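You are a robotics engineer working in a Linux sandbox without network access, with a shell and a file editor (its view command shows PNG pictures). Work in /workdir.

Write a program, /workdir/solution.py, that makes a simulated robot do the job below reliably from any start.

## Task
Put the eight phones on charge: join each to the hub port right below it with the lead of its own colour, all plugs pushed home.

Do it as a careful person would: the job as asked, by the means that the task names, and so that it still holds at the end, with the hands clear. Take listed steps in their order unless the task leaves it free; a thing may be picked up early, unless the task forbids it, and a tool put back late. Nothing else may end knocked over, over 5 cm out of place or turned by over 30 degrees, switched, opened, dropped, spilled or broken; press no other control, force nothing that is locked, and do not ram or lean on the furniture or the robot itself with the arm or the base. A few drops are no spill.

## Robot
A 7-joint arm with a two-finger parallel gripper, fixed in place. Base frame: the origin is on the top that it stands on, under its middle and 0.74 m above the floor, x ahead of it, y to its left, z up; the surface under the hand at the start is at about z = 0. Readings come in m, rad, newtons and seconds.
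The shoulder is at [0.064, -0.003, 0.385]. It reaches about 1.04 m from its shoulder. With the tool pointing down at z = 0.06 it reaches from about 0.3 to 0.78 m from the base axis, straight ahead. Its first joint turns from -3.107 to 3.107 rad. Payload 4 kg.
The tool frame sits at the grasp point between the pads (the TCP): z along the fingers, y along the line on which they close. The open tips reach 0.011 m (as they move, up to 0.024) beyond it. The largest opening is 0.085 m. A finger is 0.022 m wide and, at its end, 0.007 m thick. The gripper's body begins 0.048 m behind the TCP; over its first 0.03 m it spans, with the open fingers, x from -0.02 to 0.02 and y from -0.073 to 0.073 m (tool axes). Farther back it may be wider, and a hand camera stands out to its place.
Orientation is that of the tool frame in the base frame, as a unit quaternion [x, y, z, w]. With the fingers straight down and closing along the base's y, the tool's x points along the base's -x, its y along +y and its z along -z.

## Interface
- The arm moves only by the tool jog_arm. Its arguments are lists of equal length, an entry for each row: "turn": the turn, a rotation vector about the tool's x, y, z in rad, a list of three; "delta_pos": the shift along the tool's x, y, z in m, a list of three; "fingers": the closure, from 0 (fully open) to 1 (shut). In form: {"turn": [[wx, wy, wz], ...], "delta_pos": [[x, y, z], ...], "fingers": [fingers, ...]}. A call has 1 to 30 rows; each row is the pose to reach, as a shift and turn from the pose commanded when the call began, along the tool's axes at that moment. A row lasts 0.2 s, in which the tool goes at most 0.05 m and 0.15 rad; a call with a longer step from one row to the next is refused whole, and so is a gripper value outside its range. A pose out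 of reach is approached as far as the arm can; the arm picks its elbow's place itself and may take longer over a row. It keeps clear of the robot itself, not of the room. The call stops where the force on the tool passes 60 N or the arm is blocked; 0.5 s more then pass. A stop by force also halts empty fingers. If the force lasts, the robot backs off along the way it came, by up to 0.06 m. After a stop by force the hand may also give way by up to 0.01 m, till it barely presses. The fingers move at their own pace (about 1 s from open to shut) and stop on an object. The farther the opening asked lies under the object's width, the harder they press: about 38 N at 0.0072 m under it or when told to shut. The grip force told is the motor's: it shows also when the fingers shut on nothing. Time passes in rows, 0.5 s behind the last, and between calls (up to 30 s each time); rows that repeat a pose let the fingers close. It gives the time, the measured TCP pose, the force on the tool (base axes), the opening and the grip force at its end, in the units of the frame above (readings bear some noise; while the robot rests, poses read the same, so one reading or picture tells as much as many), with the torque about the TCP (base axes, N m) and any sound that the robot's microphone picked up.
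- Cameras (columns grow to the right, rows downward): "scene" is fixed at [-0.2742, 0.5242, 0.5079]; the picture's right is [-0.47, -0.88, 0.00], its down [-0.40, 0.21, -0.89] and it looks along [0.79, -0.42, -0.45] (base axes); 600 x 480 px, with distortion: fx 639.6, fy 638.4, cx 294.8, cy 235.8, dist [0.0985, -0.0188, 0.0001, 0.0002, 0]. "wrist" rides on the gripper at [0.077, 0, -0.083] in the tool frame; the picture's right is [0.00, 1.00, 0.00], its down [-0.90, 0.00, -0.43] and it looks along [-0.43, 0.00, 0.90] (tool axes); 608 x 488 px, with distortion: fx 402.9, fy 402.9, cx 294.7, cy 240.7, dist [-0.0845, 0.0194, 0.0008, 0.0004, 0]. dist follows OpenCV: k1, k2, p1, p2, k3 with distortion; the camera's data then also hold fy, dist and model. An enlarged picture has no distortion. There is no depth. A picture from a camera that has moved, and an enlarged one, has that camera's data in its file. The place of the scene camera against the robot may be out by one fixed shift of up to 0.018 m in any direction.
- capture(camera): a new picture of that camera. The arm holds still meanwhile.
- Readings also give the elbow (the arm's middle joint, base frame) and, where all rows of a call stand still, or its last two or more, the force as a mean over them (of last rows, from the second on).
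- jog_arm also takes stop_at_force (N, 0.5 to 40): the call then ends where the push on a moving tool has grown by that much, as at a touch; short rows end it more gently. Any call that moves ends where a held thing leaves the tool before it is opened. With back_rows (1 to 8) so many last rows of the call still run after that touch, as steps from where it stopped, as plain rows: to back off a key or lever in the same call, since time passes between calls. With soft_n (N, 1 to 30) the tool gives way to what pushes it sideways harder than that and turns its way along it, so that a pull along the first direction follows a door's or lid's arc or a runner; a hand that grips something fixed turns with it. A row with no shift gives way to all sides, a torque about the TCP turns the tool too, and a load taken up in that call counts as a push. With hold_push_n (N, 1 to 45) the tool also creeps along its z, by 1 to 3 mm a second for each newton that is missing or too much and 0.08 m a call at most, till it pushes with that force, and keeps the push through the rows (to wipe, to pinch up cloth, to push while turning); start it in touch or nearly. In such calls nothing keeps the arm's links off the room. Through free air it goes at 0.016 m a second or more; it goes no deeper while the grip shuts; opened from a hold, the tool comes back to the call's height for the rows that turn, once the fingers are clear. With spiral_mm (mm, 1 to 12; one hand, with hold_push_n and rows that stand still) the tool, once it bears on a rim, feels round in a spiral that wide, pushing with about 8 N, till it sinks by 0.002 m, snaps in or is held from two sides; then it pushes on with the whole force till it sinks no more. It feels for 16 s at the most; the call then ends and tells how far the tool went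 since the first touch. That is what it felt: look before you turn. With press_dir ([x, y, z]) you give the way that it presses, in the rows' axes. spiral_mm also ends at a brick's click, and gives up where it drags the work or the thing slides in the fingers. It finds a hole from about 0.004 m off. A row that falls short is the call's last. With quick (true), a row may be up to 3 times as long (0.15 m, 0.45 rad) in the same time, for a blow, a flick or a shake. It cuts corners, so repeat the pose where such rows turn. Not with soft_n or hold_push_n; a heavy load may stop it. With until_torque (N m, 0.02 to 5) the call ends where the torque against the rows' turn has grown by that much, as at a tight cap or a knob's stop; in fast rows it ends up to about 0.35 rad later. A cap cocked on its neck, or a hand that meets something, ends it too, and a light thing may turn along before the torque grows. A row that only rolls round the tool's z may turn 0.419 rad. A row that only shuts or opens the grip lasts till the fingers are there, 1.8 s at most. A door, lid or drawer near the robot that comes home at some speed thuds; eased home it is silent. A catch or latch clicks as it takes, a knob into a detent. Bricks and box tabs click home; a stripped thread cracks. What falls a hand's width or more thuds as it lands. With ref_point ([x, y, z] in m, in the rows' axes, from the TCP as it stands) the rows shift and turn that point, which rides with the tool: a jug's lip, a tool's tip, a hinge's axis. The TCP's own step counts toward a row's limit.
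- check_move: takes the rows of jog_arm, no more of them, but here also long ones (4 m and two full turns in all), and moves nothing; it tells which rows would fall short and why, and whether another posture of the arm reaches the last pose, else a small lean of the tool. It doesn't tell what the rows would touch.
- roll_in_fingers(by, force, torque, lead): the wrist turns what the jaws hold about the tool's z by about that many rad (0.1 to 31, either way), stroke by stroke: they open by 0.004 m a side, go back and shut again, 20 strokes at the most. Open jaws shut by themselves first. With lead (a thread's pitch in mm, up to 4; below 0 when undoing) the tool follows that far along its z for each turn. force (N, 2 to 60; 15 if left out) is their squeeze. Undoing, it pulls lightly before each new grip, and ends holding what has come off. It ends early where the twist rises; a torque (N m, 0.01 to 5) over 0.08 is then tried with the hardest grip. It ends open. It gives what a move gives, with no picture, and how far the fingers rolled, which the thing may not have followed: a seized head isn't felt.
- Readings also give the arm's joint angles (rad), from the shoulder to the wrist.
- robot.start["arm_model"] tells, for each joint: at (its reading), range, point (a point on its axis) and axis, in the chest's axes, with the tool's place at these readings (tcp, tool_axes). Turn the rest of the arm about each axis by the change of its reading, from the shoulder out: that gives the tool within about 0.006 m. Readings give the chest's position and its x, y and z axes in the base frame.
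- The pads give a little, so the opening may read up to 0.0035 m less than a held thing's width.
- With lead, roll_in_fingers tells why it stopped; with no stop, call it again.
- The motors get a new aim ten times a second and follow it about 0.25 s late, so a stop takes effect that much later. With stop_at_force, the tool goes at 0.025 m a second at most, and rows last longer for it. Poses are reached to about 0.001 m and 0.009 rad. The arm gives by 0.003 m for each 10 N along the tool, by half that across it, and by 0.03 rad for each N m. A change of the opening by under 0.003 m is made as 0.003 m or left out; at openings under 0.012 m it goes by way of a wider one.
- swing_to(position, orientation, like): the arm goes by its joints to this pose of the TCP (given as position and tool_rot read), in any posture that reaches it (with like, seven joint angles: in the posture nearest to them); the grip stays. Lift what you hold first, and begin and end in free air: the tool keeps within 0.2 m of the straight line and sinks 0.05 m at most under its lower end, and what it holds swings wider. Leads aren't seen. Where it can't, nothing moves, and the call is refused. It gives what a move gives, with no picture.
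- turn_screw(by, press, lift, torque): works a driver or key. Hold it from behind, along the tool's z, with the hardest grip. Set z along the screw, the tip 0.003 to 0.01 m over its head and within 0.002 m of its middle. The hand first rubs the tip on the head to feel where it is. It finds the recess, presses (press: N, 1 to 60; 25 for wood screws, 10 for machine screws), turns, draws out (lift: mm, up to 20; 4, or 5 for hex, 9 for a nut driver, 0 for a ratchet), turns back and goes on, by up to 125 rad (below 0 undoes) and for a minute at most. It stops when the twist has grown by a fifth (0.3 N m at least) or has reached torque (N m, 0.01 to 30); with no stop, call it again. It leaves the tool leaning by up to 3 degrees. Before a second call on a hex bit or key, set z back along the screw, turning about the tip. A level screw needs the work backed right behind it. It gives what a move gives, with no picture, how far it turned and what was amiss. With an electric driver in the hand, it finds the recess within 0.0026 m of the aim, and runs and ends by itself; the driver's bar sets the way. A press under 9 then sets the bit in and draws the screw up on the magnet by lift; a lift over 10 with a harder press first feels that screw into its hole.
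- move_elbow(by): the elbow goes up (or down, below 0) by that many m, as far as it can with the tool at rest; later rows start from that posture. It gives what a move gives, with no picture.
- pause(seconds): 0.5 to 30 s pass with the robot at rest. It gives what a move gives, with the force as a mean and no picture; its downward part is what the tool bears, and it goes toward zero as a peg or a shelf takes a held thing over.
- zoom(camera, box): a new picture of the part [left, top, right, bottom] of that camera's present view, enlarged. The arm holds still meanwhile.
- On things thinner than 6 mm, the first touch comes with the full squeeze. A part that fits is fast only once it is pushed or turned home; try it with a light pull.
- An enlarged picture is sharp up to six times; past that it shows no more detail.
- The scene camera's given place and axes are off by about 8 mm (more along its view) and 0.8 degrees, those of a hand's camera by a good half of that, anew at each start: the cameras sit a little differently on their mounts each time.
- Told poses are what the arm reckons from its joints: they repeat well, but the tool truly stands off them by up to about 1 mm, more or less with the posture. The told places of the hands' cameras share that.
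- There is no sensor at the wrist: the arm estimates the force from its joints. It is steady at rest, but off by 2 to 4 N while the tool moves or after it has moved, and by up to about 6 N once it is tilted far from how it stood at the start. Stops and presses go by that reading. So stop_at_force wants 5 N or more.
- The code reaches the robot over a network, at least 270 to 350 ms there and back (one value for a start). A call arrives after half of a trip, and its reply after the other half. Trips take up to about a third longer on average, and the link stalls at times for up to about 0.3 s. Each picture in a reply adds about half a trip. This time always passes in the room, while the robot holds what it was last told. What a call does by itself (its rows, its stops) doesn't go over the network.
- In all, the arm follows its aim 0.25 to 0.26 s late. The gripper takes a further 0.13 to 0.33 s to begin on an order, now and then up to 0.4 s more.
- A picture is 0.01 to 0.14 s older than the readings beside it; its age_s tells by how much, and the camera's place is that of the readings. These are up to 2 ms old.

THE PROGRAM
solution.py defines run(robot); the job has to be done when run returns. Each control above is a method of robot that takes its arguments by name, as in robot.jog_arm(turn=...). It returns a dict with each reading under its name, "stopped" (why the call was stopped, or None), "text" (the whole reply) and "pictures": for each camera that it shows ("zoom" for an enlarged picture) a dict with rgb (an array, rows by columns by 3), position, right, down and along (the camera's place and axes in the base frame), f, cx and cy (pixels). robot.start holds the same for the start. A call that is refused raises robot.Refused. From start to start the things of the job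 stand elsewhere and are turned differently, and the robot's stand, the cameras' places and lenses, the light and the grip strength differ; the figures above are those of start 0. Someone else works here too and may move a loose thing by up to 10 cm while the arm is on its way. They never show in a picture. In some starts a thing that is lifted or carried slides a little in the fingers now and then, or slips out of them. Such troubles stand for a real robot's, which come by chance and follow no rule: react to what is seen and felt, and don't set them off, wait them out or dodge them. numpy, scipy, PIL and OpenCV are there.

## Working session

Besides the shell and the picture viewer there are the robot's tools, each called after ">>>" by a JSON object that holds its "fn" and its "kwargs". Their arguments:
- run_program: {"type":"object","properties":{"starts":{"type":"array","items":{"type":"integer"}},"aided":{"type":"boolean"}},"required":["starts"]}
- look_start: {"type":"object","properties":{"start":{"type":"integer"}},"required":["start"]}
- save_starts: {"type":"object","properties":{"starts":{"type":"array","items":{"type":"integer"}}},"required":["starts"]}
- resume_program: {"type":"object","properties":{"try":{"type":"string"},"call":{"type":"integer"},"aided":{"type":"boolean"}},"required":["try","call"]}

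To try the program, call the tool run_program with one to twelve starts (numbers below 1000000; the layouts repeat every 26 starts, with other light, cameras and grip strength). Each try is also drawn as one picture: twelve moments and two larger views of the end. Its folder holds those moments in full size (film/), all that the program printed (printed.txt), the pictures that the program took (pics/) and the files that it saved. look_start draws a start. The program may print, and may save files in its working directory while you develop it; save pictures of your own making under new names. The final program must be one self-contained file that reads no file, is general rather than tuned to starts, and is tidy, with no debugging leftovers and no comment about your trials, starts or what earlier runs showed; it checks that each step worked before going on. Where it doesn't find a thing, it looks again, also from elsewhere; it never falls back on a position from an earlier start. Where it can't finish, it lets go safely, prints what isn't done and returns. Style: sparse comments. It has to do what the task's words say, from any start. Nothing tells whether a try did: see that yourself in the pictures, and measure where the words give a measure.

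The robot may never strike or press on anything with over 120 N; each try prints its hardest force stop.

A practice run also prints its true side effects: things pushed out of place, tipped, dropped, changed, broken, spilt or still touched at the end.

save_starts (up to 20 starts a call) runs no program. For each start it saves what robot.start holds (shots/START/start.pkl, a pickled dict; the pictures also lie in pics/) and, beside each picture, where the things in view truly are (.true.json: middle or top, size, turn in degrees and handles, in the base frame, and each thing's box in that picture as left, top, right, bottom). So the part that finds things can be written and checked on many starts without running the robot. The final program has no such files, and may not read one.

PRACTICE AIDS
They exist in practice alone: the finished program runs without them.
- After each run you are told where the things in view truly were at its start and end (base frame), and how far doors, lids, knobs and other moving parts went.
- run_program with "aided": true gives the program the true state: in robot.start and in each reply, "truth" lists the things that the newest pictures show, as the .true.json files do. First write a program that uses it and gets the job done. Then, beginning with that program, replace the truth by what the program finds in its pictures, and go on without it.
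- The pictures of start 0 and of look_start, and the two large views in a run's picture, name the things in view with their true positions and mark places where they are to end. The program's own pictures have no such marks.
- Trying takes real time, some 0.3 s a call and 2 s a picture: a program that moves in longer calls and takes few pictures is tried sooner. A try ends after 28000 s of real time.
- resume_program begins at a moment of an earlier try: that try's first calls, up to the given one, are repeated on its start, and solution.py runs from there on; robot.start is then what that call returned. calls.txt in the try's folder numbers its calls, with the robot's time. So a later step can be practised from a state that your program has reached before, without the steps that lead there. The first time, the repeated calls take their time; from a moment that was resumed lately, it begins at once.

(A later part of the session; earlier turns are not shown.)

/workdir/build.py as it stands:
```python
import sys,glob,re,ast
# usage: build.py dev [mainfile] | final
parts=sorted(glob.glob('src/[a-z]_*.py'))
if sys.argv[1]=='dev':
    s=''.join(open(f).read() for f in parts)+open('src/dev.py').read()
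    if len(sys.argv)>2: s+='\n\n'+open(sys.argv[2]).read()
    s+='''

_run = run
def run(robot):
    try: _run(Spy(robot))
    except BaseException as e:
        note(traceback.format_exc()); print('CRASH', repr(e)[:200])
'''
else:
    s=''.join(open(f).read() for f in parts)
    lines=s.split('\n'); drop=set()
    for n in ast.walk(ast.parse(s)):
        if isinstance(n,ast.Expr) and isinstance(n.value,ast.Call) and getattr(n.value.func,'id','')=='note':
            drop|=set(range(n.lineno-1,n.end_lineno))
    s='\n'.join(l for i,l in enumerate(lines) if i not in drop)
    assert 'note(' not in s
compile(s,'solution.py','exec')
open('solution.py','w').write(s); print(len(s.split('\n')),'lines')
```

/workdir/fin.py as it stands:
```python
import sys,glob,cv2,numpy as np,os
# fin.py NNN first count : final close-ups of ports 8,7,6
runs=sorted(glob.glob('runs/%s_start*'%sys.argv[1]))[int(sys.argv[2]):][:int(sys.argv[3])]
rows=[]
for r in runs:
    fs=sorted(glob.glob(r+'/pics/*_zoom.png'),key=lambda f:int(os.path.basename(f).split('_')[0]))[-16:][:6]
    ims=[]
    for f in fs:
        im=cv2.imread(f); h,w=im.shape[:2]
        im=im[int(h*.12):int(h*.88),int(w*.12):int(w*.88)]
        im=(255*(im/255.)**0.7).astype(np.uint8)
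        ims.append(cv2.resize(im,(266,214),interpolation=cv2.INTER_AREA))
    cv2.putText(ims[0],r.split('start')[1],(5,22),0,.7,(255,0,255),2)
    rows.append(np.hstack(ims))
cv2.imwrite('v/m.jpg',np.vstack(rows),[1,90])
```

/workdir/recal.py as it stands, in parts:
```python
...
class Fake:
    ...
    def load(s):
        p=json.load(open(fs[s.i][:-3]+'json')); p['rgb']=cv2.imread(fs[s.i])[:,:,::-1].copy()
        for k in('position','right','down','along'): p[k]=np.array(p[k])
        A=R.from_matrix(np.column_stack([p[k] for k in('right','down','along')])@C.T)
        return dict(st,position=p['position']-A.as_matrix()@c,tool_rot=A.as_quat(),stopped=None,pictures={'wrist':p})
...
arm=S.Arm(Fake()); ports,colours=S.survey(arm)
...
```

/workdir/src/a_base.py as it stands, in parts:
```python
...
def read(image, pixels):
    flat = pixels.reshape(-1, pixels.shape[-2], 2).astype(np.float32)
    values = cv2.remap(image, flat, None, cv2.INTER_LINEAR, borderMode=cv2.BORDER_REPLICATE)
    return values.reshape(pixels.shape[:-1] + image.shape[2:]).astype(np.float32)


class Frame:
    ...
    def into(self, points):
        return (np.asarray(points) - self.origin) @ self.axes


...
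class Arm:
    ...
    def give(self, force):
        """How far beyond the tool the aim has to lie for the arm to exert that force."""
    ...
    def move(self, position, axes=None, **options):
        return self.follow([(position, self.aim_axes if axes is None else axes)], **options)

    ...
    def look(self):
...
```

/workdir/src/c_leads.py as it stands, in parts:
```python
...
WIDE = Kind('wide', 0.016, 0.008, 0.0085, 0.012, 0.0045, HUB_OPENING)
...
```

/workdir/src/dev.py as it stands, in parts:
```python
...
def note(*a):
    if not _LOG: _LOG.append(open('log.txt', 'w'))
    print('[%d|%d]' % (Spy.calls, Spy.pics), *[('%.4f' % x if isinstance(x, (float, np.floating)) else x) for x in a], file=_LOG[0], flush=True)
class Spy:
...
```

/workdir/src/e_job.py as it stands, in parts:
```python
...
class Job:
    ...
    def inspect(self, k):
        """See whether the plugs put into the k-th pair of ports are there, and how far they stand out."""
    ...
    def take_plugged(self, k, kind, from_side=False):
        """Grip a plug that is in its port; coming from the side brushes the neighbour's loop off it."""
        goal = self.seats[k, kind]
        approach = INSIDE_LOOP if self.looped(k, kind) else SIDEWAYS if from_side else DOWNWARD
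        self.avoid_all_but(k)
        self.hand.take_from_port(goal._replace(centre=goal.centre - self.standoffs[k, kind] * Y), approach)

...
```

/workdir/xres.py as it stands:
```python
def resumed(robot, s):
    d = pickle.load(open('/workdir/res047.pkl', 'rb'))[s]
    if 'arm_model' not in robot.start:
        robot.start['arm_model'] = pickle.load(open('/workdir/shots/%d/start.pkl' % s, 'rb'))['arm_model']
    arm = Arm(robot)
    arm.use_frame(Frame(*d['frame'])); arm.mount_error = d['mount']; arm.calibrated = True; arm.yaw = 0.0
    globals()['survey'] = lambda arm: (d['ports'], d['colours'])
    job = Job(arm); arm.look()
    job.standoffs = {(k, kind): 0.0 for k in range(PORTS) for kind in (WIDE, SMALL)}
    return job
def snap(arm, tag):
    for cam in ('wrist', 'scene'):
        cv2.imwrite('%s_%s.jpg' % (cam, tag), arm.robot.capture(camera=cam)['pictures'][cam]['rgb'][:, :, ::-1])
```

View /workdir/v/m3.jpg

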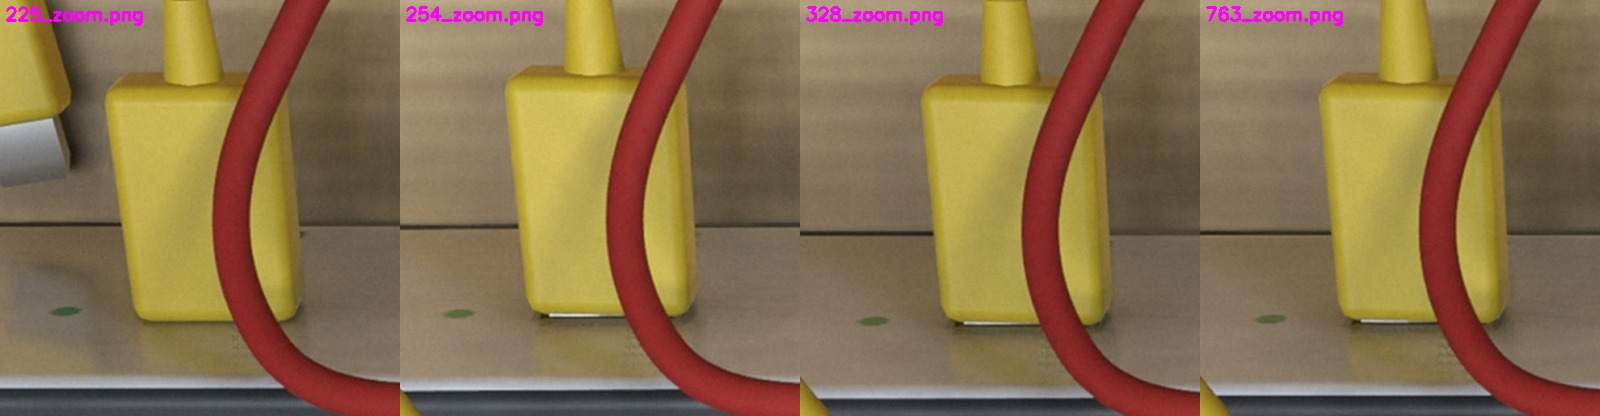

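>>> {"fn": "save_starts", "kwargs": {"starts": [406]}}

```text
shots/406: start.pkl, pics/000_scene.true.json, pics/000_wrist.true.json
```

```bash
cd /workdir && python3 recal.py 062_start406 && python3 -c "
import json; m=json.load(open('runs/062_start406/map.json')); print({k:v for k,v in m.items() if 220<int(k)<265})"
cat > x21.py <<'E'
exec(open('/workdir/xres.py').read())
def truth(arm, tag):
    arm.look()
    note(tag, [(t['name'], np.round(arm.frame.into(t['centre']) * 1000, 2), t['yaw'], t['tilt']) for t in Spy.truth if t['name'].startswith('wide') and ('yellow' in t['name'] or 'red' in t['name'])])
def run(robot):
    job = resumed(robot, 406); hand, arm = job.hand, job.arm
    job.standoffs = {key: 0.0 for key in job.standoffs if key[0] < 2}
    job.inspect(1); truth(arm, 'before')
    job.standoffs[1, WIDE] = 0.0
    job.take_plugged(1, WIDE)
    start, rest = arm.position, arm.force
    for f in (2, 4, 6, 8, 10, 13, 16, 20, 25):
        arm.move(start + arm.give(-f * Y), step=0.003, hold=2, loaded=True)
        note('pull', f, np.round(arm.force - rest, 1), np.round((arm.position - start) * 1000, 1))
        if (start - arm.position)[1] > 0.004: break
    truth(arm, 'after')
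E
python3 build.py dev x21.py
```

```text
(array([ 2.98463923e-01,  3.51641270e-01, -2.36305729e-04]), -0.0007809599375375849) [-0.00168249 -0.00746198  0.00234841 -0.00050956  0.00579427  0.00357263] 12
{'225': 192, '227': 194, '229': 196, '230': 197, '232': 199, '239': 205, '254': 219, '255': 220, '257': 222, '258': 223, '262': 227, '264': 229}
1754 lines
```

>>> {"fn": "resume_program", "kwargs": {"try": "062_start406", "call": 220, "aided": true}}

```text
start 406: the program ran to its end; ended at 402 s after 17 calls; force stops 0; side effects: ch lead yellow a is still touched; ch lead red is still touched; ch lead yellow is still touched; picture: runs/064_start406/film.png
truly, at the start (base frame, m): red charging lead middle [0.349, 0.213, 0.002]; wide red plug middle [0.337, 0.285, 0.004], turned -4.0 degrees; small red plug middle [0.371, 0.281, 0.004], turned -4.0 degrees; yellow charging lead middle [0.575, 0.246, 0.006]; wide yellow plug middle [0.547, 0.313, 0.004], turned 8.0 degrees; small yellow plug middle [0.581, 0.316, 0.004], turned 8.0 degrees; blue charging lead middle [0.253, 0.154, 0.002]; wide blue plug middle [0.256, 0.226, 0.004], turned -16.0 degrees; small blue plug middle [0.288, 0.215, 0.004], turned -16.0 degrees; white charging lead middle [0.418, 0.195, 0.002]; wide white plug middle [0.404, 0.266, 0.004], turned -3.0 degrees; small white plug middle [0.438, 0.263, 0.004], turned -3.0 degrees; green charging lead middle [0.708, 0.241, 0.002]; wide green plug middle [0.689, 0.311, 0.004], turned 1.0 degrees; small green plug middle [0.723, 0.311, 0.004], turned 1.0 degrees; purple charging lead middle [0.786, 0.232, 0.002]
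truly, at the end (base frame, m): red charging lead middle [0.325, 0.326, 0.041]; wide red plug middle [0.297, 0.342, 0.032], turned 0.0 degrees; small red plug middle [0.297, 0.395, 0.079], turned 0.0 degrees; yellow charging lead middle [0.386, 0.308, 0.047]; wide yellow plug middle [0.362, 0.33, 0.027], turned 1.0 degrees; small yellow plug middle [0.363, 0.395, 0.079], turned 0.0 degrees; blue charging lead middle [0.544, -0.021, 0.002]; wide blue plug middle [0.569, 0.062, 0.004], turned -28.0 degrees; small blue plug middle [0.609, -0.005, 0.004], turned -44.0 degrees; white charging lead middle [0.425, 0.052, 0.002]; wide white plug middle [0.414, 0.127, 0.004], turned -3.0 degrees; small white plug middle [0.451, 0.117, 0.004], turned -4.0 degrees; green charging lead middle [0.708, 0.241, 0.002]; wide green plug middle [0.689, 0.311, 0.004], turned 1.0 degrees; small green plug middle [0.723, 0.311, 0.004], turned 1.0 degrees; purple charging lead middle [0.786, 0.232, 0.002]
```

```bash
cd /workdir && cat runs/064_start406/log.txt | cut -c1-260; ls -d runs/06*_start406
```

```text
[2|2] standoff wide 0.9800 0.4200 [-1.  -0.5  0. ] False
[3|3] standoff small 1.2400 0.4400 [-0.25  0.5   0.  ] False
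[3|3] inspect 1 [0.6, 0.3]
[4|4] before [('wide red plug', array([-1.46, -9.64, 32.24]), 0.0, 90), ('wide yellow plug', array([64.54, -9.59, 31.24]), -1.0, 94)]
[8|4] grip wide 0.0160 tilt 0.15 strain -0.150 [-3.9994 -0.8031  1.2   ] [-0.8446 -0.7276 -0.3403] [ 0.7  0.9 -0.1  2.  -0.3  0.2 -2.1]
[9|4] pull 2 [ 0.9  2.8 -0.7] [ 0.  -0.1  0. ]
[10|4] pull 4 [ 0.9  4.4 -0.7] [ 0.  -0.1  0. ]
[11|4] pull 6 [ 0.7  5.7 -0.5] [-0.1 -0.2 -0.2]
[12|4] pull 8 [ 0.6  7.2 -0.8] [-0.1 -0.2 -0.2]
[13|4] pull 10 [0.3 9.7 0.4] [ 0.  -0.5 -0.3]
[14|4] pull 13 [1.9 9.9 0. ] [ 0.3 -1.9 -0.4]
[15|4] pull 16 [ 3.6  9.6 -0.3] [ 0.  -3.4 -0.5]
[16|4]   ! jog_arm None ['heard: pop']
[16|4] pull 20 [3.8 2.  0.2] [ -1.2 -11.6  -3.9]
[17|5] after [('wide red plug', array([-1.46, -9.64, 32.24]), 0.0, 90), ('wide yellow plug', array([ 63.55, -21.59,  28.24]), 1.0, 94)]
runs/062_start406
runs/064_start406
```

```bash
cd /workdir && cp keep/final061.py solution.py && cmp solution.py runs/062_start406/solution.py && echo identical && grep -n -E "open\(|pickle|truth|note\(|import |imwrite|traceback|print\(" solution.py
```

```text
identical
6:from collections import Counter, namedtuple
8:import cv2
9:import numpy as np
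10:from scipy import ndimage
11:from scipy.optimize import least_squares, linear_sum_assignment
12:from scipy.spatial.transform import Rotation
1619:                print(f'Setback at port {k + 1}: {setback}')
1645:        print('Stopped:', trouble)
1650:    print(f'Not on charge: the phones at ports {undone}.' if undone else 'All phones are on charge.')
```

>>> {"fn": "run_program", "kwargs": {"starts": [410,411]}}

```text
start 410: the program ran to its end; ended at 1113 s after 701 calls; force stops 0; side effects: none; picture: runs/065_start410/film.png
truly, at the start (base frame, m): red charging lead middle [0.353, 0.195, 0.002]; wide red plug middle [0.338, 0.265, 0.004], turned -1.0 degrees; small red plug middle [0.372, 0.264, 0.004], turned -1.0 degrees; yellow charging lead middle [0.559, 0.211, 0.002]; wide yellow plug middle [0.543, 0.282, 0.004], turned -1.0 degrees; small yellow plug middle [0.577, 0.28, 0.004], turned -1.0 degrees; blue charging lead middle [0.295, 0.17, 0.002]; wide blue plug middle [0.257, 0.231, 0.004], turned 18.0 degrees; small blue plug middle [0.289, 0.241, 0.004], turned 18.0 degrees; white charging lead middle [0.418, 0.221, 0.002]; wide white plug middle [0.409, 0.293, 0.004], turned -7.0 degrees; small white plug middle [0.443, 0.287, 0.004], turned -7.0 degrees; green charging lead middle [0.705, 0.213, 0.002]; wide green plug middle [0.687, 0.283, 0.004], turned 1.0 degrees; small green plug middle [0.721, 0.282, 0.004], turned 1.0 degrees; purple charging lead middle [0.773, 0.178, 0.002]
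truly, at the end (base frame, m): red charging lead middle [0.32, 0.321, 0.047]; wide red plug middle [0.297, 0.342, 0.032], turned 0.0 degrees; small red plug middle [0.297, 0.395, 0.079], turned 0.0 degrees; yellow charging lead middle [0.386, 0.323, 0.043]; wide yellow plug middle [0.363, 0.342, 0.032], turned 0.0 degrees; small yellow plug middle [0.363, 0.395, 0.079], turned 0.0 degrees; blue charging lead middle [0.452, 0.324, 0.045]; wide blue plug middle [0.429, 0.342, 0.032], turned 0.0 degrees; small blue plug middle [0.429, 0.395, 0.079], turned 0.0 degrees; white charging lead middle [0.518, 0.314, 0.047]; wide white plug middle [0.495, 0.342, 0.032], turned 0.0 degrees; small white plug middle [0.495, 0.395, 0.079], turned 0.0 degrees; green charging lead middle [0.584, 0.323, 0.044]; wide green plug middle [0.561, 0.342, 0.032], turned 0.0 degrees; small green plug middle [0.561, 0.395, 0.079], turned 0.0 degrees; purple charging lead middle [0.65, 0.324, 0.044]
All phones are on charge.

start 411: the program ran to its end; ended at 1094 s after 671 calls; force stops 0; side effects: none; picture: runs/065_start411/film.png
truly, at the start (base frame, m): red charging lead middle [0.297, 0.166, 0.002]; wide red plug middle [0.287, 0.237, 0.004], turned -6.0 degrees; small red plug middle [0.321, 0.233, 0.004], turned -6.0 degrees; yellow charging lead middle [0.497, 0.212, 0.002]; wide yellow plug middle [0.495, 0.285, 0.004], turned -12.0 degrees; small yellow plug middle [0.528, 0.276, 0.004], turned -12.0 degrees; blue charging lead middle [0.224, 0.228, 0.002]; wide blue plug middle [0.206, 0.299, 0.004], turned 1.0 degrees; small blue plug middle [0.24, 0.298, 0.004], turned 1.0 degrees; white charging lead middle [0.367, 0.22, 0.002]; wide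 white plug middle [0.353, 0.291, 0.004], turned -2.0 degrees; small white plug middle [0.387, 0.289, 0.004], turned -2.0 degrees; green charging lead middle [0.646, 0.203, 0.002]; wide green plug middle [0.635, 0.275, 0.004], turned -5.0 degrees; small green plug middle [0.669, 0.271, 0.004], turned -5.0 degrees; purple charging lead middle [0.73, 0.247, 0.002]
truly, at the end (base frame, m): red charging lead middle [0.27, 0.32, 0.048]; wide red plug middle [0.247, 0.342, 0.032], turned 0.0 degrees; small red plug middle [0.248, 0.395, 0.079], turned 0.0 degrees; yellow charging lead middle [0.335, 0.318, 0.044]; wide yellow plug middle [0.313, 0.342, 0.032], turned 0.0 degrees; small yellow plug middle [0.314, 0.395, 0.079], turned 0.0 degrees; blue charging lead middle [0.402, 0.322, 0.045]; wide blue plug middle [0.379, 0.342, 0.032], turned 0.0 degrees; small blue plug middle [0.379, 0.395, 0.079], turned 0.0 degrees; white charging lead middle [0.468, 0.322, 0.045]; wide white plug middle [0.445, 0.342, 0.032], turned 0.0 degrees; small white plug middle [0.446, 0.395, 0.079], turned 0.0 degrees; green charging lead middle [0.534, 0.323, 0.045]; wide green plug middle [0.511, 0.342, 0.032], turned 0.0 degrees; small green plug middle [0.511, 0.395, 0.079], turned 0.0 degrees; purple charging lead middle [0.599, 0.322, 0.044]
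All phones are on charge.
```

```bash
cd /workdir && python3 fin.py 065 0 2; cmp solution.py keep/final061.py && echo final-in-place; for d in runs/061_* runs/062_* runs/065_*; do n=$(grep -c "left the tool" $d/printed.txt); o=$(grep Setback $d/printed.txt | grep -v "left the tool" | cut -c1-70 | tr '\n' '|'); [ "$n$o" != 0 ] && echo "$d slips=$n $o"; done; grep -l "All phones are on charge" runs/06[125]_*/printed.txt | wc -l
```

```text
final-in-place
runs/061_start387 slips=1 
runs/061_start388 slips=1 
runs/061_start389 slips=1 Setback at port 3: stopped in row 4: the force on the tool changed by |
runs/061_start390 slips=0 Setback at port 8: the plug did not go in|Setback at port 8: the lead is no longer there|
runs/061_start393 slips=3 Setback at port 7: the plug has shifted in the fingers|Setback at port 7: the plug is not square in the fingers|
runs/062_start401 slips=1 
runs/062_start402 slips=2 
runs/062_start403 slips=1 
runs/062_start408 slips=2 
26
```

View /workdir/v/m.jpg

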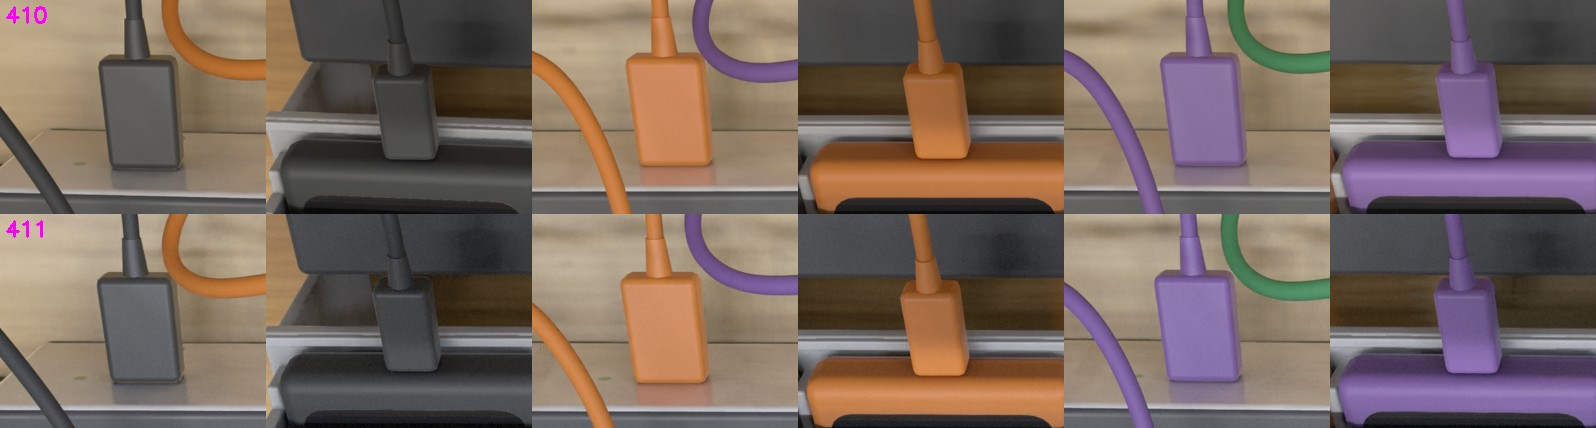

